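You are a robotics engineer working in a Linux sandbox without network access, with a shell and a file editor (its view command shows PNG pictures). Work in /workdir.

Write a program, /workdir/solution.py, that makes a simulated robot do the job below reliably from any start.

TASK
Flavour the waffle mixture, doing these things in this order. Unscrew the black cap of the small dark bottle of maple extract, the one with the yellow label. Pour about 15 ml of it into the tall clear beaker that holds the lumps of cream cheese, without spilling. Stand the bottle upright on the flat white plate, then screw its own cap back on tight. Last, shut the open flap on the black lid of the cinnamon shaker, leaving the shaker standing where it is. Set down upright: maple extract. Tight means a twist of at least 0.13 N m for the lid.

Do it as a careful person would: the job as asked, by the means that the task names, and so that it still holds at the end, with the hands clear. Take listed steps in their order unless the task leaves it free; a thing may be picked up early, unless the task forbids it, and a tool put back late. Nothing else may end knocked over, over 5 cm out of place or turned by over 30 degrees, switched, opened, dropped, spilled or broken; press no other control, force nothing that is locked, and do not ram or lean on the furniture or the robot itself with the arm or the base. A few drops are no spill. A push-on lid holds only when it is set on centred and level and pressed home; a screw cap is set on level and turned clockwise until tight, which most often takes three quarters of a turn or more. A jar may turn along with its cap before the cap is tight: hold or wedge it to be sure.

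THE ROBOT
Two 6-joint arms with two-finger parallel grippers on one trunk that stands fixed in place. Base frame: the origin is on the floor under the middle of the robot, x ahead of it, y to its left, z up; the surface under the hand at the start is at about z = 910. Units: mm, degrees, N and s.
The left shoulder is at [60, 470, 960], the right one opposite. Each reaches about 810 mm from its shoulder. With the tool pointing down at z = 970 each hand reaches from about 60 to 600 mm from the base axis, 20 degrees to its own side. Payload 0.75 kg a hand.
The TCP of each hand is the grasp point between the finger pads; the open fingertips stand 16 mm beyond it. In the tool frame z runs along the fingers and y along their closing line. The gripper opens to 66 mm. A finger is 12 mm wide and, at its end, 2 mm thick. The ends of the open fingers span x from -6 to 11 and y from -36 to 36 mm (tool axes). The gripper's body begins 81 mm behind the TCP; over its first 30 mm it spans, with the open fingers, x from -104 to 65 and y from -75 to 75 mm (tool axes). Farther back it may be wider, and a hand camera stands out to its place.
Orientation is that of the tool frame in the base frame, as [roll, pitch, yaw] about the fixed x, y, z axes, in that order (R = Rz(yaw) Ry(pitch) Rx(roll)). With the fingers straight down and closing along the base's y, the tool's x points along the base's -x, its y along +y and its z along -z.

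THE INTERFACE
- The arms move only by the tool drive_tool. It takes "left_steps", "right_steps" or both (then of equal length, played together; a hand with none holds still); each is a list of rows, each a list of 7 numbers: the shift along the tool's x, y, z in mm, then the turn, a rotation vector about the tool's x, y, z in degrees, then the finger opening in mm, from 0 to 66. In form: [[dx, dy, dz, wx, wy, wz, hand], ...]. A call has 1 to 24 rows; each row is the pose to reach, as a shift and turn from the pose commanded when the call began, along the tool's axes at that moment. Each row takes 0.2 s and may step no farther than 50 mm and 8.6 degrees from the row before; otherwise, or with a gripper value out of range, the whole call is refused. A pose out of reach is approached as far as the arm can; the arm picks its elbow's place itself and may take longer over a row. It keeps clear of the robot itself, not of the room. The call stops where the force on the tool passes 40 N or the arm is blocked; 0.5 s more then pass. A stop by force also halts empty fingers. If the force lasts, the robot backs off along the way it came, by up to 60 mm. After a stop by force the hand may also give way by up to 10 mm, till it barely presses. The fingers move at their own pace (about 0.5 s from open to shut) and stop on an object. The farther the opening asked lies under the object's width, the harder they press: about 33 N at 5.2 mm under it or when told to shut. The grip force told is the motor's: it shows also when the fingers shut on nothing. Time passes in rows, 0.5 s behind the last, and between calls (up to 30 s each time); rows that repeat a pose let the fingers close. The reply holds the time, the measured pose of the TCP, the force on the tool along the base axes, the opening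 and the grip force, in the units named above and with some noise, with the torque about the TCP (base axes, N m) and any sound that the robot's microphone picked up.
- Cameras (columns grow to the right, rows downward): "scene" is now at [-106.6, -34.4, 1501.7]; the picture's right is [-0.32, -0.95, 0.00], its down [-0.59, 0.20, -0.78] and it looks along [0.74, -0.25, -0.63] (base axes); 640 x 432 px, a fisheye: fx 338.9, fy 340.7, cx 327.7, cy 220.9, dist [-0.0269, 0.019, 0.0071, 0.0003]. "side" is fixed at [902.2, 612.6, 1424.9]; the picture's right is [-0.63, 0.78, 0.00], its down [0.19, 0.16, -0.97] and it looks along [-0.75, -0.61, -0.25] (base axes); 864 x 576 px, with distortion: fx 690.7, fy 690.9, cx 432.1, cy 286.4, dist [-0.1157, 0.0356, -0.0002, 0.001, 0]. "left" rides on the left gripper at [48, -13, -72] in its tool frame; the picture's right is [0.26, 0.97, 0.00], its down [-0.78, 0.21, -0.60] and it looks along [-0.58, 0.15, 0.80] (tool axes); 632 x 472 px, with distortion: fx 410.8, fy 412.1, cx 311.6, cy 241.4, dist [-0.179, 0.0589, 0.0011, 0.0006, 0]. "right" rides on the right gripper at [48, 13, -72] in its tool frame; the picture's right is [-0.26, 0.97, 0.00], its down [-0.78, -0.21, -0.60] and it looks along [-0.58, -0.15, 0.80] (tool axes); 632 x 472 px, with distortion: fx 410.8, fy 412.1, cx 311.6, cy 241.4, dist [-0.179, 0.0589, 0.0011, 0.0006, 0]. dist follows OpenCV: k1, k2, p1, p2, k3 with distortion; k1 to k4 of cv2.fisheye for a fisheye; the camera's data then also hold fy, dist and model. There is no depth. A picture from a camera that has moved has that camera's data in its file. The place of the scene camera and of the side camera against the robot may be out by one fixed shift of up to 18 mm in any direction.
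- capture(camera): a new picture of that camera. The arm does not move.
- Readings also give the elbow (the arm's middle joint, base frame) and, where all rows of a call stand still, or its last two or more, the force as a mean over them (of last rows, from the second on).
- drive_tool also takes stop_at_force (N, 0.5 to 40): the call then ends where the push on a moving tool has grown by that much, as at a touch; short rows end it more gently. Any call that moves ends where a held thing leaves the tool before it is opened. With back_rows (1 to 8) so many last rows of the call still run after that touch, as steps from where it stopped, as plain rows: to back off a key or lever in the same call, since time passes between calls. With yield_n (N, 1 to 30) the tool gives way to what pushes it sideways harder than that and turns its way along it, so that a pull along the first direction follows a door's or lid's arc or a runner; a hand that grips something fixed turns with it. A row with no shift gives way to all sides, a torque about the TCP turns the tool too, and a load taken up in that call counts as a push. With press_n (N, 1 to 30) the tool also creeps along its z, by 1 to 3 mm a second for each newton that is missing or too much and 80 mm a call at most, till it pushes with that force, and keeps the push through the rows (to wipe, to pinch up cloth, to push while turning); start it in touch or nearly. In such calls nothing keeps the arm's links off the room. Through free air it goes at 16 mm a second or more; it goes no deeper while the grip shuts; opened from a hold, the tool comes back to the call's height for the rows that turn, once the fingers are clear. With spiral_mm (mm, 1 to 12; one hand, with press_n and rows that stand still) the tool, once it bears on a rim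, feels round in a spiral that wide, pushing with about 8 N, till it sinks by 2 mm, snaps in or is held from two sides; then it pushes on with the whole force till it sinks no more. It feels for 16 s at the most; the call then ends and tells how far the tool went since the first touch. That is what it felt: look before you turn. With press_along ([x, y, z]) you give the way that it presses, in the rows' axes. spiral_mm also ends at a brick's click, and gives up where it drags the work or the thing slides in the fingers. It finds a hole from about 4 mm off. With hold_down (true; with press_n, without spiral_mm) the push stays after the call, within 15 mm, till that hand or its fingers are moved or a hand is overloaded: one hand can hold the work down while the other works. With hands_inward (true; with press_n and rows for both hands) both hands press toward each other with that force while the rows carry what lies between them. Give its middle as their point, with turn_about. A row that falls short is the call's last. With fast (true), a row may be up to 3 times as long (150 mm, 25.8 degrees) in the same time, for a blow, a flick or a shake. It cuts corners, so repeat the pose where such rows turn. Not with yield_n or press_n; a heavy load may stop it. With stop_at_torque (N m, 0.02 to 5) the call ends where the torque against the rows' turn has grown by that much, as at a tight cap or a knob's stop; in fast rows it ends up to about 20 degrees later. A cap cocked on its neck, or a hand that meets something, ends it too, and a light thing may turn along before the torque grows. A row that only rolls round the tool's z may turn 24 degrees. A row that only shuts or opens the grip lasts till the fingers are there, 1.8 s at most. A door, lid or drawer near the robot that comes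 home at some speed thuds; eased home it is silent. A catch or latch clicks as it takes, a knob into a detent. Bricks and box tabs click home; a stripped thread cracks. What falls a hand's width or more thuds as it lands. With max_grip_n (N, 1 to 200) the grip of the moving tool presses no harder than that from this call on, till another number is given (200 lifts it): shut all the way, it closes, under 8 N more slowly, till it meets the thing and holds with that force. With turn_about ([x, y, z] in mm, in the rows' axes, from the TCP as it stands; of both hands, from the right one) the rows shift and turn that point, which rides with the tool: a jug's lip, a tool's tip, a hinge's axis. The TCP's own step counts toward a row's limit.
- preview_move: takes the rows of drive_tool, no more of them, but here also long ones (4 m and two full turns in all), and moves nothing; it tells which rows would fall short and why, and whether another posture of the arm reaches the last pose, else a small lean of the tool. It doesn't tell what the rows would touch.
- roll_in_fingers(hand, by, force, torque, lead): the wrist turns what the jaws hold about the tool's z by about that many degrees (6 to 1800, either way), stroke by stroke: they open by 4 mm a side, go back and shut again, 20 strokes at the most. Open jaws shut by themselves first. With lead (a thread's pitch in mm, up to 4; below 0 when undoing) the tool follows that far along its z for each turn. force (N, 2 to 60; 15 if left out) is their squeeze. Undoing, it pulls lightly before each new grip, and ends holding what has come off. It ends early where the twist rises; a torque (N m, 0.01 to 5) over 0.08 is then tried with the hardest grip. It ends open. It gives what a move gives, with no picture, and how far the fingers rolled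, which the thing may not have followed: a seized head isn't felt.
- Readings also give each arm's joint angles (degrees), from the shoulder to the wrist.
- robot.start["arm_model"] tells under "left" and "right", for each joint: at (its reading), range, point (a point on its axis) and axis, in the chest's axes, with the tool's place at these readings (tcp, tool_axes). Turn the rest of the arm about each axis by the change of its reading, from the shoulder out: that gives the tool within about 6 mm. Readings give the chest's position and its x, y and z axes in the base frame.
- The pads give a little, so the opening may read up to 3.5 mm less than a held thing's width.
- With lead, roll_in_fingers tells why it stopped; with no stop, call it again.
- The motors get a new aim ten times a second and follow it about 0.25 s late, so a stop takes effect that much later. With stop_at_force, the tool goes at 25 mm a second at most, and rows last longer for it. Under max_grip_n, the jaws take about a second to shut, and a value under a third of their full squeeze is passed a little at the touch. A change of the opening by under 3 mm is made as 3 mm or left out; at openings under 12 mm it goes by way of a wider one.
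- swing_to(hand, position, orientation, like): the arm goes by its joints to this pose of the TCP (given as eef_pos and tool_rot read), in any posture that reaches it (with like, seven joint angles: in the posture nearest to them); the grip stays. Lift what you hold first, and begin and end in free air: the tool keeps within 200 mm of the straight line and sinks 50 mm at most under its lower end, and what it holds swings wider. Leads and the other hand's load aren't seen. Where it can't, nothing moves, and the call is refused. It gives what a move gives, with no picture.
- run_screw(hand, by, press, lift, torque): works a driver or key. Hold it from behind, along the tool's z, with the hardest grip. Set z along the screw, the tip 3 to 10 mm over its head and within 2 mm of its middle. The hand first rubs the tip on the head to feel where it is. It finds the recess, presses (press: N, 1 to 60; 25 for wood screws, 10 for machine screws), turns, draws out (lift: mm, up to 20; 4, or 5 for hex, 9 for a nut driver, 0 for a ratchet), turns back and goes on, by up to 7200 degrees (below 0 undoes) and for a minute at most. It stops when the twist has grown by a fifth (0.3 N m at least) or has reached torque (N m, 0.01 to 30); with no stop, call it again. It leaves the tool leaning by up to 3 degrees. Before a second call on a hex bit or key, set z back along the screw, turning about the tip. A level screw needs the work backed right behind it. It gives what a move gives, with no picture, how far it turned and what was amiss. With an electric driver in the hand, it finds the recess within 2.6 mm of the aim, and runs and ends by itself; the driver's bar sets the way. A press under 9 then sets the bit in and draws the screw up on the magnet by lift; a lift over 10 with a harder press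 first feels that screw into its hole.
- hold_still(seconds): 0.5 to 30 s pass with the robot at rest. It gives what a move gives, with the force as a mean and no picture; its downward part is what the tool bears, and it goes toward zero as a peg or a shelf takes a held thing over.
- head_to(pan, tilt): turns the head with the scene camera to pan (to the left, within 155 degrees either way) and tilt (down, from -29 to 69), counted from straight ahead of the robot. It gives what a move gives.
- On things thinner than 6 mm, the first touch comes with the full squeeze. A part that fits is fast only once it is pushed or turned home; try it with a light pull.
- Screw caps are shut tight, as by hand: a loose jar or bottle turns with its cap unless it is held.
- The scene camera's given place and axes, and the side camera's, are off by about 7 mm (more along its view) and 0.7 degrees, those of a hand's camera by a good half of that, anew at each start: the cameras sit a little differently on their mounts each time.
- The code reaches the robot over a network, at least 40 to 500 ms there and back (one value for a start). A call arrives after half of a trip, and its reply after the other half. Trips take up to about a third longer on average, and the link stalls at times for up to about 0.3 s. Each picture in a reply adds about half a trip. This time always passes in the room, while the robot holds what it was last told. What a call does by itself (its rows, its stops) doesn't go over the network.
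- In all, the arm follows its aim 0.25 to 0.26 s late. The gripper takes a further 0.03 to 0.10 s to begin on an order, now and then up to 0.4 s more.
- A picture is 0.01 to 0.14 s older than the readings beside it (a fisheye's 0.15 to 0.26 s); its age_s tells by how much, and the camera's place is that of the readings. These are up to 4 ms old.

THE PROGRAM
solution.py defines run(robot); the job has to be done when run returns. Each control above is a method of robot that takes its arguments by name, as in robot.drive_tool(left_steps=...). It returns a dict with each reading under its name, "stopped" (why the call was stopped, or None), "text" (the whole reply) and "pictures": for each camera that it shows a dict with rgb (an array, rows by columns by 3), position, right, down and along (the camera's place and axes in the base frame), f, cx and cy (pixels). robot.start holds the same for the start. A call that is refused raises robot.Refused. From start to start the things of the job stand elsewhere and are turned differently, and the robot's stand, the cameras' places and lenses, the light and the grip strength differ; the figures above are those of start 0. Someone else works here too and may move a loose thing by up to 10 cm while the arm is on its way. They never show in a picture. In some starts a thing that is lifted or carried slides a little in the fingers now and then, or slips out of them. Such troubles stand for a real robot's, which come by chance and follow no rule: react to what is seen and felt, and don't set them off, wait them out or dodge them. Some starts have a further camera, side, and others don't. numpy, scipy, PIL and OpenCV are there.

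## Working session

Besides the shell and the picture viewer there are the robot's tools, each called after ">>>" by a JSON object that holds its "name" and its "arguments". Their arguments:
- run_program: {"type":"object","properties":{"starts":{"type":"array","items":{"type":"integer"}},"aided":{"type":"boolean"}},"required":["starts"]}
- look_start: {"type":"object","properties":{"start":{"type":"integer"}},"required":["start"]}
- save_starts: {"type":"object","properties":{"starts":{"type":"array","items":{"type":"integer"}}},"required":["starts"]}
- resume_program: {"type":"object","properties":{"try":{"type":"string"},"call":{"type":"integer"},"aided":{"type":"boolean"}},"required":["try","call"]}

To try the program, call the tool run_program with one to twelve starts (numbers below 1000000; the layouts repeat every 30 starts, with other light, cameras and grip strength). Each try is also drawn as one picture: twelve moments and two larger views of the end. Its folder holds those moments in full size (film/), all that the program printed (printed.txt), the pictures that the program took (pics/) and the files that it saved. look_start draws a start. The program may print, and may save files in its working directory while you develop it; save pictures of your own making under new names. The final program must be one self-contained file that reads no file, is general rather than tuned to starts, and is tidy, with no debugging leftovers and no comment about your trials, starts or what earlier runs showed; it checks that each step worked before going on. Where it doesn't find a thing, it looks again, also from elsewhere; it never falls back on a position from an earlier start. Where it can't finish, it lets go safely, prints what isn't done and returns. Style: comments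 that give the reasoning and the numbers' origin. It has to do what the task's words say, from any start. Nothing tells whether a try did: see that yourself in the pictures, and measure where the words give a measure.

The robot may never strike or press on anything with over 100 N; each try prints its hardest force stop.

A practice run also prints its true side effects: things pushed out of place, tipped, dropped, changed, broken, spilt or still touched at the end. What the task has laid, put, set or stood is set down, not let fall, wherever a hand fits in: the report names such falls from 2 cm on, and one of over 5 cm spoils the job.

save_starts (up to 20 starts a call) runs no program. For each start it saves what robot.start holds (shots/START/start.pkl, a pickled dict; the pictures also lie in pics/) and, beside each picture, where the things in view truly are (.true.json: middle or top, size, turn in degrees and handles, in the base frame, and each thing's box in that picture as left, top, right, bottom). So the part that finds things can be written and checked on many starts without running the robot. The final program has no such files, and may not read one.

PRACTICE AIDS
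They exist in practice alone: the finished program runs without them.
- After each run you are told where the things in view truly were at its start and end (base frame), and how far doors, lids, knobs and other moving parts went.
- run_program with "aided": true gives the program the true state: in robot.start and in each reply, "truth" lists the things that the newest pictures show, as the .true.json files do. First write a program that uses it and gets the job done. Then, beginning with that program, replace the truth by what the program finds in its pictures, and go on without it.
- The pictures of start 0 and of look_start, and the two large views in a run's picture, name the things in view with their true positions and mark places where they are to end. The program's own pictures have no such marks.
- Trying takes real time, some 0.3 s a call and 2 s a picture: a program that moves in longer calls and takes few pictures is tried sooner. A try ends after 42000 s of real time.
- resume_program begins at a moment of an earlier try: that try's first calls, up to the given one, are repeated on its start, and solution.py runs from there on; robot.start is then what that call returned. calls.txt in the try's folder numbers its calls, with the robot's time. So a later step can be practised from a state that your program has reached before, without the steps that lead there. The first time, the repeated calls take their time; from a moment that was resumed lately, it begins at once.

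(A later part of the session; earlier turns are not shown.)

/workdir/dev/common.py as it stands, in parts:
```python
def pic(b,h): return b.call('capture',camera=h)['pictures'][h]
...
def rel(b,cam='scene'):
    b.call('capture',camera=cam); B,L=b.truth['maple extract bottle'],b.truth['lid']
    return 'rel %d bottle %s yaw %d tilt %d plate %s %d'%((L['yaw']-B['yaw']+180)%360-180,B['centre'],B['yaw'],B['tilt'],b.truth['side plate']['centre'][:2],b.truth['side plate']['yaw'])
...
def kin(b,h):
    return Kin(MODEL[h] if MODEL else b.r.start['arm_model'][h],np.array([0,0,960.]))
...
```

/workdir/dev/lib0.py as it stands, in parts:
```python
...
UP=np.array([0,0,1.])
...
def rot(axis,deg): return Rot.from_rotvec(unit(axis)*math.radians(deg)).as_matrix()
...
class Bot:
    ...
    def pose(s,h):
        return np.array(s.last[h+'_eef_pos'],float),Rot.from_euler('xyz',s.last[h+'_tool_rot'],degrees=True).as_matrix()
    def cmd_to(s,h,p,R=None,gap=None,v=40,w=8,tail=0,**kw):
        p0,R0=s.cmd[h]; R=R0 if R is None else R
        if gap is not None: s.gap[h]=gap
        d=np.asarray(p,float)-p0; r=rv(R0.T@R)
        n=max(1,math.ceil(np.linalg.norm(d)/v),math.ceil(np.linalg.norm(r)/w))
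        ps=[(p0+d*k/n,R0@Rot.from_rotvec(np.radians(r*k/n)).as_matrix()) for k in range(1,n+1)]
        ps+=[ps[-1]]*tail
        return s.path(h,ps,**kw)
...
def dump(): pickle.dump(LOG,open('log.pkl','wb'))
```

>>> {"name": "resume_program", "arguments": {"try": "013_start5", "call": 95, "aided": true}}

```text
start 5: the program ran to its end; ended at 148 s after 18 calls; force stops 0; side effects: extract/cap is still touched; picture: runs/014_start5/film.png
truly, at the start (base frame, mm): maple extract bottle middle [349.0, -127.0, 955.0], turned -50.0 degrees; mixing beaker middle [424.0, 46.0, 1005.0], turned -7.0 degrees; side plate middle [327.0, -289.0, 920.0], turned -146.0 degrees; cinnamon shaker flap middle [379.0, 180.0, 1055.0], turned to 88.0 degrees (shut 0.0, open 110.0); tongs middle [514.0, -431.0, 925.0], turned -90.0 degrees; cinnamon shaker cap middle [380.0, 180.0, 1029.0], turned -90.0 degrees; cereal bowl middle [564.0, 377.0, 962.0], turned -90.0 degrees; cinnamon shaker middle [380.0, 180.0, 972.0], turned -90.0 degrees; lid middle [349.0, -127.0, 995.0], turned -50.0 degrees; stick blender middle [575.0, -341.0, 940.0], turned -90.0 degrees; blender button middle [575.0, -232.0, 969.0], slid to -0.0 (shut 0.0, open 3.0)
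truly, at the end (base frame, mm): maple extract bottle middle [324.0, -289.0, 962.0], turned 133.0 degrees; mixing beaker middle [424.0, 46.0, 1005.0], turned -7.0 degrees; side plate middle [327.0, -289.0, 920.0], turned -146.0 degrees; cinnamon shaker flap middle [379.0, 180.0, 1055.0], turned to 88.0 degrees (shut 0.0, open 110.0); lid middle [324.0, -289.0, 1002.0], turned 147.0 degrees; cream cheese slice middle [422.0, 31.0, 971.0]; cream cheese lump middle [420.0, 46.0, 939.0]; cinnamon shaker cap middle [380.0, 180.0, 1029.0], turned -90.0 degrees; cinnamon shaker middle [380.0, 180.0, 972.0], turned -90.0 degrees; tongs middle [514.0, -431.0, 925.0], turned -90.0 degrees; blender button middle [575.0, -232.0, 969.0], slid to -0.0 (shut 0.0, open 3.0); stick blender middle [575.0, -341.0, 940.0], turned -90.0 degrees; left gadget drawer middle [447.0, -293.0, 758.0], slid to 0.0 (shut 0.0, open 360.0); sweetener bottle cap middle [518.0, -15.0, 917.0], turned -90.0 degrees; blender cord middle [695.0, -213.0, 931.0]; cutlery drawer middle [446.0, 165.0, 758.0], slid to 0.0 (shut 0.0, open 360.0)
truly, parts that move: cinnamon shaker flap turns from 0 (shut) to 110 (open) degrees: 88 at the start, 88 to 88 on the way, 88 at the end; blender button slides from 0 (shut) to 3 (open) mm: -0 at the start, -0 to -0 on the way, -0 at the end; left gadget drawer slides from 0 (shut) to 360 (open) mm: 0 at the start, 0 to 0 on the way, 0 at the end; cutlery drawer slides from 0 (shut) to 360 (open) mm: 0 at the start, 0 to 0 on the way, 0 at the end
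[-0.3, -1.1, 27.4] [-0.38, 0.64, 0.03] [ 324.7 -283.8 1013.8] [ 2.8 -0.8] rel 52 bottle [324.0, -280.0, 962.0] yaw -74 tilt 
[-1.1, 1.3, 26.8] [-0.45, 0.59, -0.01] [ 324.3 -282.8 1013.6] [ 2.9 -0.6] rel 29 bottle [325.0, -280.0, 962.0] yaw -75 tilt 
[-0.5, 0.5, 18.9] [-0.06, 0.33, 0.05] [ 325.6 -281.1 1013.7] [ 3.3 -0.2] rel 20 bottle [328.0, -279.0, 962.0] yaw -90 tilt 
[0.7, -0.5, 18.6] [-0.21, 0.26, 0.05] [ 327.6 -283.4 1013.2] [ 3.6 -0.6] rel 20 bottle [331.0, -283.0, 962.0] yaw -114 tilt 
[1.8, -0.8, 16.0] [0.03, -0.34, 0.11] [ 328.6 -283.9 1013.4] [ 3.6 -0.6] rel 17 bottle [332.0, -286.0, 962.0] yaw -135 tilt 
[3.3, 0.8, 18.9] [-0.03, -0.16, 0.09] [ 329.  -284.  1013.3] [ 3.6 -0.7] rel 16 bottle [331.0, -288.0, 962.0] yaw -157 tilt 
[0.7, -3.4, 19.2] [-0.03, -0.01, 0.14] [ 328.9 -285.5 1013.3] [ 3.5 -0.8] rel 15 bottle [329.0, -290.0, 962.0] yaw 180 tilt 
[1.4, -1.5, 23.4] [-0.06, 0.25, 0.17] [ 327.7 -285.1 1013.1] [ 3.4 -1. ] rel 15 bottle [326.0, -290.0, 962.0] yaw 156 tilt 
[0.8, -2.2, 21.2] [-0.26, 0.38, 0.19] [ 327.4 -284.9 1013.1] [ 3.3 -0.9] rel 14 bottle [324.0, -289.0, 962.0] yaw 133 tilt
```

```bash
cd /workdir; cat > dev/e8.py <<'E'
def run(robot):
    b=Bot(robot); b.gap={'left':66,'right':0}
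    h='right'; K=kin(b,h)
    for k in range(9):
        dz=np.clip((35-b.last['right_force'][2])/1.8,-2,7)
        if k==0: b.cmd_to(h,b.cmd[h][0]-UP*0)
        r=b.cmd_to(h,b.cmd[h][0]-UP*dz,b.cmd[h][1]@rot(UP,24),w=6); 
        print(round(dz,1),r['right_force'],r['right_wrist_torque'],b.pose(h)[0],b.pose(h)[1][:2,2]*57.3,rel(b)[:-26])
    pic(b,h)
    dump()
E
cat dev/lib0.py dev/fit0.py dev/kin0.py dev/common.py dev/e8.py > solution.py
```

```text
(no output)
```

>>> {"name": "resume_program", "arguments": {"try": "013_start5", "call": 95, "aided": true}}

```text
start 5: the program ran to its end; ended at 150 s after 20 calls; force stops 1, the hardest at 40 N; side effects: extract/cap is still touched; picture: runs/015_start5/film.png
truly, at the start (base frame, mm): maple extract bottle middle [349.0, -127.0, 955.0], turned -50.0 degrees; mixing beaker middle [424.0, 46.0, 1005.0], turned -7.0 degrees; side plate middle [327.0, -289.0, 920.0], turned -146.0 degrees; cinnamon shaker flap middle [379.0, 180.0, 1055.0], turned to 88.0 degrees (shut 0.0, open 110.0); tongs middle [514.0, -431.0, 925.0], turned -90.0 degrees; cinnamon shaker cap middle [380.0, 180.0, 1029.0], turned -90.0 degrees; cereal bowl middle [564.0, 377.0, 962.0], turned -90.0 degrees; cinnamon shaker middle [380.0, 180.0, 972.0], turned -90.0 degrees; lid middle [349.0, -127.0, 995.0], turned -50.0 degrees; stick blender middle [575.0, -341.0, 940.0], turned -90.0 degrees; blender button middle [575.0, -232.0, 969.0], slid to -0.0 (shut 0.0, open 3.0)
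truly, at the end (base frame, mm): maple extract bottle middle [328.0, -292.0, 962.0], turned 159.0 degrees; mixing beaker middle [424.0, 46.0, 1005.0], turned -7.0 degrees; side plate middle [327.0, -289.0, 920.0], turned -146.0 degrees; cinnamon shaker flap middle [379.0, 180.0, 1055.0], turned to 88.0 degrees (shut 0.0, open 110.0); lid middle [328.0, -292.0, 1002.0], turned 170.0 degrees; cream cheese slice middle [422.0, 31.0, 971.0]; cream cheese lump middle [420.0, 46.0, 939.0]; cinnamon shaker cap middle [380.0, 180.0, 1029.0], turned -90.0 degrees; cinnamon shaker middle [380.0, 180.0, 972.0], turned -90.0 degrees; tongs middle [514.0, -431.0, 925.0], turned -90.0 degrees; blender button middle [575.0, -232.0, 969.0], slid to -0.0 (shut 0.0, open 3.0); stick blender middle [575.0, -341.0, 940.0], turned -90.0 degrees; left gadget drawer middle [447.0, -293.0, 758.0], slid to 0.0 (shut 0.0, open 360.0); sweetener bottle cap middle [518.0, -15.0, 917.0], turned -90.0 degrees; blender cord middle [695.0, -213.0, 931.0]; cutlery drawer middle [446.0, 165.0, 758.0], slid to 0.0 (shut 0.0, open 360.0)
truly, parts that move: cinnamon shaker flap turns from 0 (shut) to 110 (open) degrees: 88 at the start, 88 to 88 on the way, 88 at the end; blender button slides from 0 (shut) to 3 (open) mm: -0 at the start, -0 to -0 on the way, -0 at the end; left gadget drawer slides from 0 (shut) to 360 (open) mm: 0 at the start, 0 to 0 on the way, 0 at the end; cutlery drawer slides from 0 (shut) to 360 (open) mm: 0 at the start, 0 to 0 on the way, 0 at the end
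3.0 [1.1, 1.6, 33.4] [-0.26, 0.84, 0.01] [ 325.2 -282.7 1013.8] [ 3.3 -0.4] rel 51 bottle [324.0, -280.0, 962.0] yaw -73 tilt 1 
0.9 [2.8, 3.0, 36.1] [-0.38, 0.57, 0.05] [ 325.2 -282.2 1013.4] [ 3.4 -0.2] rel 28 bottle [325.0, -280.0, 962.0] yaw -74 tilt 2 
-0.6 [-0.7, 2.0, 22.3] [-0.11, 0.19, 0.11] [ 325.  -280.3 1013.1] [3.6 0.3] rel 20 bottle [327.0, -278.0, 962.0] yaw -90 tilt 1 
7.0 [1.5, 4.0, 29.8] [-0.01, 0.25, 0.13] [ 326.5 -277.5 1011. ] [4.1 0.9] rel 18 bottle [330.0, -277.0, 962.0] yaw -109 tilt 1 
2.9 [5.1, 7.1, 35.4] [-0.35, 0.42, 0.09] [ 329.4 -278.6 1009.9] [4.9 0.6] rel 16 bottle [334.0, -280.0, 962.0] yaw -129 tilt 1 
-0.2 [7.1, 3.1, 35.0] [0.05, -0.07, 0.15] [ 331.8 -281.3 1009.4] [5.3 0.4] rel 15 bottle [335.0, -286.0, 962.0] yaw -152 tilt 1 
0.0 [1.4, -2.9, 27.9] [-0.1, -0.14, 0.21] [ 332.6 -283.9 1008.9] [ 5.2 -0. ] rel 15 bottle [334.0, -291.0, 962.0] yaw -175 tilt 1 
3.9 [5.0, -1.6, 36.6] [-0.04, 0.32, 0.16] [ 331.8 -284.2 1006.8] [ 5.1 -0.1] rel 13 bottle [330.0, -292.0, 962.0] yaw 167 tilt 0 
STOP stopped in row 4 (right hand): the force on the tool passed its limit at 40 N (the readings are from after the stop); the commanded pose is now the measured one
-0.9 [-4.7, -0.9, 0.0] [0.1, -0.02, -0.01] [ 331.3 -284.1 1006.9] [ 5.1 -0. ] rel 11 bottle [328.0, -292.0, 962.0] yaw 159 tilt 0
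```

```bash
cd /workdir; ls; ls dev runs | head -80; cat dev/lib0.py; cat dev/kin0.py; cat dev/common.py
```

```text
dev
m1.png
m2.png
pics
runs
shots
solution.py
start0
tab.py
dev:
common.py
e1.py
e2.py
e3.py
e4.py
e5.py
e6.py
e7.py
e8.py
fit0.py
kin0.py
lib0.py
mont.py
t1.py
t2.py
tools.py

runs:
002_start5
003_start5
004_start5
005_start5
006_start5
007_start5
008_start5
009_start5
010_start5
011_start5
012_start5
013_start5
014_start5
015_start5
import math, time, pickle, warnings
warnings.simplefilter('ignore')
import numpy as np, cv2
from scipy.spatial.transform import Rotation as Rot
np.set_printoptions(precision=1, suppress=True, linewidth=160)
UP=np.array([0,0,1.])
def unit(v):
    v=np.asarray(v,float); return v/np.linalg.norm(v)
def rot(axis,deg): return Rot.from_rotvec(unit(axis)*math.radians(deg)).as_matrix()
def rv(R): return np.degrees(Rot.from_matrix(R).as_rotvec())
def tool_R(az,pitch,roll=0):
    """fingers point toward azimuth az, pitch below the horizon; roll 0: camera underneath / on the robot's side"""
    a,p=math.radians(az),math.radians(pitch)
    z=np.array([math.cos(a)*math.cos(p),math.sin(a)*math.cos(p),-math.sin(p)])
    y=np.array([-math.sin(a),math.cos(a),0])
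    return np.column_stack([np.cross(y,z),y,z])@rot(UP,roll)
SH={'left':np.array([60,470,960.]),'right':np.array([60,-470,960.])}
def azim(side,p): return math.degrees(math.atan2(p[1]-SH[side][1],p[0]-SH[side][0]))
LOG=[]
class Bot:
    def __init__(s,robot):
        s.r=robot; s.last=robot.start; s.truth={}; s.note(robot.start,'start')
        s.cmd={h:s.pose(h) for h in SH}
        s.gap={h:(66. if s.last[h+'_grip_force']<3 else 0.) for h in SH}
    def note(s,r,what):
        if 'clock' in r: s.last=r
        for t in r.get('truth',[]) or []: s.truth[t['name']]=t
        LOG.append((what,{k:(v if k!='pictures' else {c:{a:b for a,b in p.items() if a!='rgb'} for c,p in v.items()}) for k,v in r.items()}))
        return r
    def call(s,name,**kw):
        return s.note(getattr(s.r,name)(**kw),name)
    def pose(s,h):
        return np.array(s.last[h+'_eef_pos'],float),Rot.from_euler('xyz',s.last[h+'_tool_rot'],degrees=True).as_matrix()
    def cmd_to(s,h,p,R=None,gap=None,v=40,w=8,tail=0,**kw):
        p0,R0=s.cmd[h]; R=R0 if R is None else R
        if gap is not None: s.gap[h]=gap
        d=np.asarray(p,float)-p0; r=rv(R0.T@R)
        n=max(1,math.ceil(np.linalg.norm(d)/v),math.ceil(np.linalg.norm(r)/w))
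        ps=[(p0+d*k/n,R0@Rot.from_rotvec(np.radians(r*k/n)).as_matrix()) for k in range(1,n+1)]
        ps+=[ps[-1]]*tail
        return s.path(h,ps,**kw)
    def path(s,h,ps,**kw):
        for i in range(0,len(ps),24):
            p0,R0=s.cmd[h]
            rows=[[*map(float,R0.T@(p-p0)),*map(float,rv(R0.T@R)),float(s.gap[h])] for p,R in ps[i:i+24]]
            off=p0-s.pose(h)[0]
            r=s.call('drive_tool',**{h+'_steps':rows},**kw)
            s.cmd[h]=ps[i:i+24][-1]
            assert 'out of reach' not in r['text'],r['text'][-500:]
            if r['stopped']:
                print('STOP',r['stopped']); s.cmd[h]=s.pose(h); break
        return r
    def go(s,h,p,R=None,gap=None,it=2,tol=1.0,**kw):
        p=np.asarray(p,float)
        pm,Rm=s.pose(h); pc,Rc=s.cmd[h]
        if R is None: R=Rm
        r=s.cmd_to(h,p+(pc-pm),(Rc@Rm.T)@R,gap,**kw)
        for _ in range(it):
            pm,Rm=s.pose(h); pc,Rc=s.cmd[h]
            if r['stopped'] or (np.linalg.norm(pm-p)<tol and np.linalg.norm(rv(R@Rm.T))<.6): break
            r=s.cmd_to(h,p+(pc-pm),R@Rm.T@Rc)
        return r
    def show(s,h,tag=''):
        r=s.last; p,R=s.pose(h); pc,Rc=s.cmd[h]
        print(tag,'t',r['clock'],h,p,'cmd-meas',pc-p,rv(Rc@R.T),'F',r[h+'_force'],'T',r[h+'_wrist_torque'],'gap',r[h+'_finger_gap'],r[h+'_grip_force'],'q',r[h+'_joint angles'])
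    def tr(s,*names):
        for n in names: print('   ',s.truth.get(n))
def dump(): pickle.dump(LOG,open('log.pkl','wb'))
class Kin:
    def __init__(s,m,chest):
        J=[0,1,3,4,5,6]; s.at=np.array(m['at'])[J]; s.rng=np.array(m['range'])[J]
        s.pt=np.array(m['point'])[J]+chest; s.ax=[unit(a) for a in np.array(m['axis'])[J]]
        s.tcp=np.array(m['tcp'])+chest; s.R=Rot.from_matrix(np.array(m['tool_axes']).T).as_matrix()
    def fk(s,q):
        R=np.eye(3); t=np.zeros(3); P=[];A=[]
        for k in range(6):
            P.append(R@s.pt[k]+t); A.append(R@s.ax[k])
            Q=rot(s.ax[k],q[k]-s.at[k]); t=t+R@(s.pt[k]-Q@s.pt[k]); R=R@Q
        return R@s.tcp+t,R@s.R,np.array(P),np.array(A)
    def ik(s,p,R,q):
        q=np.array(q,float)
        for _ in range(100):
            p0,R0,P,A=s.fk(q); e=np.r_[p-p0,np.radians(rv(R@R0.T))*200]
            if np.linalg.norm(e)<.05: break
            J=np.vstack([np.cross(A,p0-P).T,A.T*200])
            d=np.degrees(J.T@np.linalg.solve(J@J.T+np.eye(6)*25,e)); q+=d*min(1,15/np.abs(d).max())
        return q,np.linalg.norm(e)
def joints(b,h): return np.array(b.last[h+'_joint angles'])[[0,1,3,4,5,6]]
def swing(b,h,p,R,seed=None):
    K=Kin(b.r.start['arm_model'][h],np.array([0,0,960.])) if 'arm_model' in b.r.start else None
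    kw={}
    if K is not None:
        q=joints(b,h); q[3]=0
        if seed is not None: q=np.array(seed,float)
        q,e=K.ik(np.array(p),R,q); kw['like']=[float(v) for v in np.insert(q,2,0)]; print('swing',h,q,round(e,1))
    r=b.call('swing_to',hand=h,position=[float(v) for v in p],orientation=[float(v) for v in Rot.from_matrix(R).as_euler('xyz',degrees=True)],**kw)
    b.cmd[h]=(np.array(p,float),R); extra(r); return r
def pic(b,h): return b.call('capture',camera=h)['pictures'][h]
def tb(b,tag=''):
    print('  ',tag,[(n[:5],b.truth[n]['centre'],b.truth[n].get('yaw'),b.truth[n].get('tilt'),{k:v for k,v in b.truth[n].items() if k not in ('name','centre','yaw','tilt','size','box','foot_top_z')}) for n in ('maple extract bottle','lid') if n in b.truth])
def hdir(az): return np.array([math.cos(math.radians(az)),math.sin(math.radians(az)),0])
def lean(a): return Rot.align_vectors([a],[UP])[0].as_matrix()
def extra(r):
    for l in r['text'].split('\n'):
        if not l.startswith(('left_','right_','clock','chest','head')): print('    >',l)
def rel(b,cam='scene'):
    b.call('capture',camera=cam); B,L=b.truth['maple extract bottle'],b.truth['lid']
    return 'rel %d bottle %s yaw %d tilt %d plate %s %d'%((L['yaw']-B['yaw']+180)%360-180,B['centre'],B['yaw'],B['tilt'],b.truth['side plate']['centre'][:2],b.truth['side plate']['yaw'])
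import json
MODEL=None
def kin(b,h):
    return Kin(MODEL[h] if MODEL else b.r.start['arm_model'][h],np.array([0,0,960.]))
MODEL= {'left': {'at': [0.02, -19.23, 0.0, 90.77, 0.06, 108.89, 0.13], 'range': [[-175.0, 175.0], [-104.0, 70.0], [0.0, 0.0], [2.0, 178.0], [-175.0, 175.0], [-105.0, 126.0], [-175.0, 175.0]], 'point': [[60.0, 470.0, -48.0], [60.0, 470.0, 0.0], [60.0, 470.0, 0.0], [17.4, 470.0, 302.9], [207.1, 470.0, 366.2], [301.9, 469.9, 397.9], [301.2, 469.8, 293.2]], 'axis': [[0.0, 0.0, -1.0], [0.0003, 1.0, 0.0], [0.0, 0.0, 0.0], [0.0003, 1.0, 0.0], [-0.9485, 0.0003, -0.3168], [0.0006, 1.0, -0.0011], [0.0074, 0.0011, 1.0]], 'slides': [False, False, False, False, False, False, False], 'tcp': [300.5, 469.7, 198.2], 'tool_axes': [[-1.0, -0.0025, 0.0066], [-0.0025, 1.0, -0.001], [-0.0066, -0.001, -1.0]]}, 'right': {'at': [0.01, -19.22, 0.0, 90.72, -0.07, 108.85, -0.01], 'range': [[-175.0, 175.0], [-104.0, 70.0], [0.0, 0.0], [2.0, 178.0], [-175.0, 175.0], [-105.0, 126.0], [-175.0, 175.0]], 'point': [[60.0, -470.0, -48.1], [60.0, -470.0, 0.0], [60.0, -470.0, 0.0], [17.5, -470.0, 302.9], [207.1, -470.0, 366.3], [302.0, -470.0, 398.1], [301.3, -470.1, 293.3]], 'axis': [[0.0, 0.0, 1.0], [-0.0002, 1.0, 0.0], [0.0, 0.0, 0.0], [-0.0002, 1.0, 0.0], [0.9483, 0.0002, 0.3172], [0.0002, 1.0, -0.0011], [-0.0063, -0.0011, -1.0]], 'slides': [False, False, False, False, False, False, False], 'tcp': [300.8, -470.2, 198.3], 'tool_axes': [[-1.0, 0.0008, 0.0055], [0.0008, 1.0, -0.0011], [-0.0055, -0.0011, -1.0]]}}
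```

```bash
cd /workdir; cat dev/fit0.py; cat dev/tools.py; cat dev/mont.py; cat tab.py; python3 tab.py
```

```text
def project(c,P):
    P=np.asarray(P)-c['position']; x,y,z=P@c['right'],P@c['down'],P@c['along']
    k=c['dist']
    if c['model']=='fisheye':
        r=np.hypot(x,y); t=np.arctan2(r,z); s=t*t
        d=t*(1+s*(k[0]+s*(k[1]+s*(k[2]+s*k[3]))))/np.maximum(r,1e-9); a,b=x*d,y*d
    else:
        z=np.maximum(z,1e-3); x,y=x/z,y/z; r=np.minimum(x*x+y*y,4); g=1+r*(k[0]+r*(k[1]+r*k[4]))
        a=x*g+2*k[2]*x*y+k[3]*(r+2*x*x); b=y*g+k[2]*(r+2*y*y)+2*k[3]*x*y
    return np.stack([c['f']*a+c['cx'],c['fy']*b+c['cy']],-1)
def sample(img,uv):
    m=np.ascontiguousarray(uv,np.float32).reshape(-1,uv.shape[-2],2)
    return cv2.remap(img,m,None,cv2.INTER_LINEAR,borderMode=cv2.BORDER_CONSTANT,borderValue=float('nan')).reshape(uv.shape[:-1])
def frame(p,a,C):
    e1=unit((C-p)-((C-p)@a)*a); return np.column_stack([e1,np.cross(a,e1),a])
def contour(prof,p,a,C,rings=(),step=2.0):
    """points, tangents, outward dirs, kind"""
    F=frame(p,a,C); D,_,H=(C-p)@F; prof=np.array(prof,float)
    X=[];T=[];N=[];K=[]
    seg=np.diff(prof,axis=0); L=np.linalg.norm(seg,axis=1); nrm=np.stack([seg[:,1],-seg[:,0]],1)/L[:,None]
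    def facing(n,r,h,ph): return n[0]*(D*np.cos(ph)-r)+n[1]*(H-h)
    for i in range(len(seg)):
        if abs(nrm[i,0])>1e-6:
            cs=(nrm[i,0]*prof[i,0]+nrm[i,1]*(prof[i,1]-H))/(nrm[i,0]*D)
            if abs(cs)<1:
                n=max(1,int(L[i]/step))
                for s in (-1,1):
                    sn=s*math.sqrt(1-cs*cs)
                    for t in (np.arange(n)+.5)/n:
                        r,h=prof[i]+t*seg[i]
                        X.append([r*cs,r*sn,h]);T.append([seg[i,0]*cs,seg[i,0]*sn,seg[i,1]]);N.append([nrm[i,0]*cs,nrm[i,0]*sn,nrm[i,1]]);K.append(int(bool(rings) and rings[0][1]<h<rings[1][1]))
        if i and seg[i-1,0]*seg[i,1]-seg[i-1,1]*seg[i,0]>0:
            r,h=prof[i]; m=nrm[i-1]+nrm[i]
            for ph in np.arange(0,2*np.pi,step/r):
                if facing(nrm[i-1],r,h,ph)*facing(nrm[i],r,h,ph)<0:
                    cs,sn=math.cos(ph),math.sin(ph)
                    X.append([r*cs,r*sn,h]);T.append([-sn,cs,0]);N.append([m[0]*cs,m[0]*sn,m[1]]);K.append(0)
    for r,h,s in rings:
        for ph in np.arange(-1.1,1.1,step/r):
            cs,sn=math.cos(ph),math.sin(ph)
            X.append([r*cs,r*sn,h]);T.append([-sn,cs,0]);N.append([0,0,s]);K.append(1)
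    X,T,N,K=map(np.array,(X,T,N,K))
    d=np.array([D,0,H])-X; d/=np.linalg.norm(d,axis=1)[:,None]
    Q=X[:,None]+d[:,None]*np.arange(2,90,1.5)[None,:,None]
    hs=prof[:,1]+np.arange(len(prof))*1e-6
    vis=~(np.hypot(Q[...,0],Q[...,1])<np.interp(Q[...,2],hs,prof[:,0],left=0,right=0)-.25).any(1)
    return p+X[vis]@F.T,T[vis]@F.T,N[vis]@F.T,K[vis]
def normals2d(c,X,T,N):
    uv=project(c,X); t=project(c,X+.05*T/np.linalg.norm(T,axis=1)[:,None])-uv
    n=np.stack([-t[:,1],t[:,0]],1); n/=np.linalg.norm(n,axis=1)[:,None]+1e-12
    n*=np.sign(((project(c,X+.05*N)-uv)*n).sum(1))[:,None]
    return uv,n
def feats(c):
    g=cv2.GaussianBlur(c['rgb'].astype(np.float32),(0,0),.8)
    r,gr,bl=g[...,0],g[...,1],g[...,2]
    y=np.maximum(gr-bl-1.0*np.abs(r-gr-.1*gr),0)
    return [np.sqrt(g.max(2)+10),-10*y/(gr+60)*2]
def edges(Fs,uv,n,K,L):
    s=np.arange(-L-1,L+1.1,.5); P=uv[:,None]+n[:,None]*s[None,:,None]
    V=np.where(K[:,None]==0,sample(Fs[0],P),sample(Fs[1],P))
    G=np.nan_to_num(V[:,4:]-V[:,:-4]); s=s[2:-2]
    j=np.clip(np.argmax(G*np.exp(-.5*(s/(L*.9))**2),1),1,len(s)-2); i=np.arange(len(j))
    a,b,c_=G[i,j-1],G[i,j],G[i,j+1]
    off=np.clip(.5*(a-c_)/np.minimum(a-2*b+c_,-1e-6),-1,1)
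    return s[j]+.5*off,b
def fit(c,prof,p,a,rings=(),Ls=(30,20,12,8,5,3,3),sig_a=4,sig_p=30,mask=None):
    Fs=feats(c); p=np.array(p,float); a=unit(a); p0,a0=p.copy(),a.copy()
    if mask is not None: Fs=[np.where(mask,np.nan,f).astype(np.float32) for f in Fs]
    for L in Ls:
        X,T,N,K=contour(prof,p,a,c['position'],rings); uv,n=normals2d(c,X,T,N)
        d,g=edges(Fs,uv,n,K,L); F=frame(p,a,c['position'])
        J=[((project(c,X+e*.1)-uv)*n).sum(1)/.1 for e in np.eye(3)]
        J+=[((project(c,X+np.outer((X-p)@a,e)*.001-np.outer((X-p)@e,a)*.001)-uv)*n).sum(1)/.001 for e in F.T[:2]]
        J=np.array(J).T; w0=np.clip(g/1.0,0,1)*(g>.3); x=np.zeros(5)
        P=np.diag([1/sig_p]*3+[1/math.radians(sig_a)]*2)*3; xp=np.r_[p0-p,(a0-a)@F[:,:2]]
        for k in range(8):
            r=d-J@x; w=w0/(1+(r/max(.7,L/2**(k/2+1)))**2)
            x=np.linalg.solve(J.T@(J*w[:,None])+P@P,J.T@(w*d)+P@P@xp)
        p=p+x[:3]; a=unit(a+F[:,:2]@x[3:])
    r=d-J@x
    return p,a,float(np.mean((np.abs(r)<1.5)&(g>.3))),(uv,n,d,g,X,K)
BOTTLE=[(0,0),(18,0),(20,2),(20,58),(19,63),(16,68),(11,73),(9.5,74),(9.5,76),(11.5,76),(11.5,94),(0,94)]
RINGS=[(20,6,-1),(20,53,1)]
BOTTLE=[(0,0),(18,0),(20,2),(20,58),(19,62.5),(16,66.5),(11,72),(9.3,74),(9.3,76),(11.5,76),(11.5,94),(0,94)]
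def seek(c,prof,p,a,rings=(),reach=80,depths=(-30,-20,-10,0,10,20,30),step=3):
    Fs=feats(c); C=c['position']; best=(-9,p)
    G=[]
    for f in Fs:
        f=cv2.GaussianBlur(f,(0,0),step*.6); G.append([cv2.Sobel(f,cv2.CV_32F,1,0)/8*step*2,cv2.Sobel(f,cv2.CV_32F,0,1)/8*step*2])
    s=np.arange(-reach,reach+1,step); S=np.stack(np.meshgrid(s,s),-1).reshape(-1,2)
    for dd in depths:
        mid=p+a*prof[-1][1]/2; v=unit(mid-C); q=p+v*dd
        X,T,N,K=contour(prof,q,a,C,rings,step=4); uv,n=normals2d(c,X,T,N)
        sc=np.zeros(len(S))
        for k in (0,1):
            if (K==k).any():
                P=uv[K==k][:,None]+S[None]
                g=np.nan_to_num(sample(G[k][0],P)*n[K==k][:,:1]+sample(G[k][1],P)*n[K==k][:,1:])
                sc+=np.clip(g,-1.5,1.5).sum(0)
        sc/=len(K); j=np.argmax(sc)
        if sc[j]>best[0]:
            m=mid+v*dd; E=np.array([unit(np.cross(v,c['down'])),unit(np.cross(v,c['right']))])
            J=(project(c,m+E)-project(c,m)).T
            best=(sc[j],q+np.linalg.solve(J,S[j])@E)
    return best[1]
def locate(c,prof,p,a,rings=(),reach=80,**kw):
    p=seek(c,prof,np.array(p,float),a,rings,reach); p=seek(c,prof,p,a,rings,15,(-10,-5,0,5,10),2)
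    return fit(c,prof,p,a,rings,Ls=(10,8,6,4,3,3,2),**kw)
import json,glob,os,cv2,numpy as np,pickle
def load(f):
    f=f[:-4] if f.endswith('.png') else f
    c=json.load(open(f+'.json'))
    for k in ('position','right','down','along','dist'): c[k]=np.array(c[k],float)
    c['rgb']=cv2.imread(f+'.png')[:,:,::-1].copy()
    return c
def proj(c,P):
    P=np.atleast_2d(P)-c['position']; x,y,z=P@c['right'],P@c['down'],P@c['along']
    k=c['dist']
    if c['model']=='fisheye':
        r=np.hypot(x,y); t=np.arctan2(r,z); d=t*(1+k[0]*t**2+k[1]*t**4+k[2]*t**6+k[3]*t**8)/np.maximum(r,1e-9); a,b=x*d,y*d
    else:
        x,y=x/z,y/z; r=x*x+y*y; g=1+k[0]*r+k[1]*r*r+k[4]*r**3
        a=x*g+2*k[2]*x*y+k[3]*(r+2*x*x); b=y*g+k[2]*(r+2*y*y)+2*k[3]*x*y
    return np.stack([c['f']*a+c['cx'],c['fy']*b+c['cy']],-1)
def circle(c,r,n=48):
    t=np.linspace(0,2*np.pi,n); return np.array(c)+r*np.stack([np.cos(t),np.sin(t),0*t],1)
def draw(im,uv,col=(0,255,0),s=1):
    for p in uv:
        if np.all(np.abs(p)<5000): cv2.circle(im,(int(round((p[0]+.5)*s-.5)),int(round((p[1]+.5)*s-.5))),1 if s>1 else 0,col,-1)
def montage(ims,cols,out='m1.png',scale=1):
    ims=[cv2.resize(i,None,fx=scale,fy=scale,interpolation=cv2.INTER_AREA if scale<1 else cv2.INTER_CUBIC) if scale!=1 else i for i in ims]
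    H=max(i.shape[0] for i in ims); W=max(i.shape[1] for i in ims)
    rows=(len(ims)+cols-1)//cols; M=np.zeros((rows*H,cols*W,3),np.uint8)
    for k,i in enumerate(ims): M[k//cols*H:k//cols*H+i.shape[0],k%cols*W:k%cols*W+i.shape[1]]=i
    cv2.imwrite(out,M[:,:,::-1])
def lastrun(k=-1): return sorted(glob.glob('/workdir/runs/*'),key=lambda p:int(os.path.basename(p).split('_')[0]))[k]
def pics(run,cam='*'): return [f for f in sorted(glob.glob(f'{run}/pics/*_{cam}.png'),key=lambda p:int(os.path.basename(p).split('_')[0])) if not os.path.basename(f).startswith('000')]
def label(im,t):
    im=im.copy(); cv2.putText(im,str(t),(4,16),0,.55,(0,0,0),3); cv2.putText(im,str(t),(4,16),0,.55,(255,255,0),1); return im
import sys; sys.path.insert(0,'/workdir/dev')
from tools import *
run=sys.argv[1]
run=lastrun(int(run)) if run.startswith('-') else glob.glob(f'/workdir/runs/{int(run):03d}_*')[0]
cam=sys.argv[2] if len(sys.argv)>2 else '*'
cols=int(sys.argv[3]) if len(sys.argv)>3 else 3
sc=float(sys.argv[4]) if len(sys.argv)>4 else .7
fs=pics(run,cam)
if len(sys.argv)>5: fs=eval('fs['+sys.argv[5]+']') if ':' in sys.argv[5] else [f for f in fs if int(os.path.basename(f).split('_')[0]) in eval('['+sys.argv[5]+']')]
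ims=[]
for f in fs:
    im=load(f)['rgb']; s=sc*632/im.shape[1]
    ims.append(label(cv2.resize(im,None,fx=s,fy=s,interpolation=cv2.INTER_AREA if s<1 else cv2.INTER_CUBIC),os.path.basename(f)[:-4]))
montage(ims,cols,'/workdir/m1.png'); print(run,len(fs))
import pickle,json,sys,glob,os
for s in sorted(int(os.path.basename(p)) for p in glob.glob('shots/*')):
    st=pickle.load(open(f'shots/{s}/start.pkl','rb'))
    T={}
    for f in glob.glob(f'shots/{s}/pics/*.true.json'):
        for t in json.load(open(f))['things']: T[t['name']]=t
    def c(n): 
        return (' '.join('%4d'%v for v in T[n]['centre'][:2])+' y%4d'%T[n].get('yaw',0)) if n in T else 'none'
    fl=T.get('cinnamon shaker flap',{})
    print(s,'B',c('maple extract bottle'),'|K',c('mixing beaker'),'|P',c('side plate'),'|S',c('cinnamon shaker cap'),fl.get('now'),'|',len(st['pictures']),T['side plate']['foot_top_z'][0],st['pictures']['scene']['position'],[n for n in T if n not in ('maple extract bottle','mixing beaker','side plate','cinnamon shaker','cinnamon shaker cap','cinnamon shaker flap','tongs','stick blender','blender button','cereal bowl','cream cheese slice')])
0 B  473  -79 y -17 |K  375   64 y-117 |P  350 -232 y 100 |S  380  180 y -90 88.0 | 4 910.0 [-106.6  -34.4 1501.7] []
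1 B  551 -137 y  64 |K  419 -100 y   9 |P  445 -391 y 161 |S none 88.0 | 4 910.0 [-103.4  -54.2 1533.8] ['cream cheese lump', 'lid']
2 B  265 -144 y -91 |K  316    0 y 110 |P  335 -310 y-104 |S  380  180 y -90 88.0 | 4 910.0 [-114.6  -18.3 1482.6] ['lid']
3 B  457    2 y  72 |K  496  120 y   5 |P  385 -221 y  52 |S  430  230 y -90 88.0 | 4 910.0 [-103.8   -3.3 1496.3] []
4 B  296 -269 y  83 |K  340  -63 y-180 |P  345 -424 y -66 |S  380  130 y -90 88.0 | 4 910.0 [ -96.2   -8.6 1512.9] ['lid', 'left gadget drawer']
5 B  349 -127 y -50 |K  424   46 y  -7 |P  327 -289 y-146 |S  380  180 y -90 88.0 | 4 910.0 [-135.9  -24.4 1463. ] ['lid']
6 B  355 -183 y -11 |K  326   47 y-166 |P  390 -313 y  90 |S  380  180 y -90 88.0 | 4 910.0 [-123.1  -43.  1482.7] ['lid']
7 B  374 -193 y  -5 |K  416   36 y 116 |P  329 -374 y 100 |S  380  180 y -90 88.0 | 4 910.0 [-100.9  -46.9 1529. ] ['lid']
8 B  364   30 y-102 |K  450   46 y -90 |P  342 -172 y  19 |S  380  180 y -90 88.0 | 4 910.0 [ -92.8  -16.  1526.6] ['paper towel']
9 B  475 -138 y 114 |K  500   18 y 178 |P  376 -448 y  40 |S  430  130 y -90 88.0 | 4 910.0 [-105.2  -14.8 1495.6] ['lid']
10 B  368   -5 y  11 |K  474  -24 y -24 |P  414 -222 y-115 |S  430  130 y -90 88.0 | 4 910.0 [-110.3  -40.2 1498.8] []
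11 B  562  -35 y  61 |K  605  125 y  98 |P  535 -244 y 134 |S  580  280 y -90 88.0 | 4 910.0 [ -92.3  -28.8 1543.4] []
12 B  498 -167 y-158 |K  479  -65 y  83 |P  410 -331 y  -4 |S  430  130 y -90 88.0 | 4 910.0 [-103.9  -55.3 1533.8] ['lid']
13 B  299 -184 y  91 |K  370  -47 y -70 |P  347 -331 y  28 |S  380  130 y -90 88.0 | 4 910.0 [-128.3  -45.3 1478.4] ['lid', 'left gadget drawer']
14 B  419 -144 y -23 |K  382   33 y-138 |P  400 -334 y -30 |S  430  180 y -90 88.0 | 4 910.0 [-117.4  -30.4 1483.1] ['lid']
15 B  540 -167 y 131 |K  403  -79 y 164 |P  460 -373 y-148 |S  480   80 y -90 88.0 | 4 910.0 [-103.6  -25.8 1502.6] ['lid']
16 B  457  -51 y -75 |K  410  200 y 118 |P  402 -225 y  35 |S  430  330 y -90 88.0 | 4 910.0 [-120.1   19.2 1476.3] ['cream cheese lump', 'blender beater disc']
17 B  313 -133 y 116 |K  428   -2 y-163 |P  434 -389 y -98 |S  430  130 y -90 88.0 | 4 910.0 [-104.     6.1 1496. ] ['lid']
18 B  278  -71 y  92 |K  416    4 y -69 |P  379 -323 y -84 |S  380  180 y -90 88.0 | 4 910.0 [-122.5   -3.3 1471.5] ['blender beater disc', 'lid']
19 B  420   98 y -37 |K  544  172 y  51 |P  485 -251 y -15 |S  530  330 y -90 88.0 | 4 910.0 [ -93.6  -29.5 1535.1] ['lid', 'cream cheese lump']
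```

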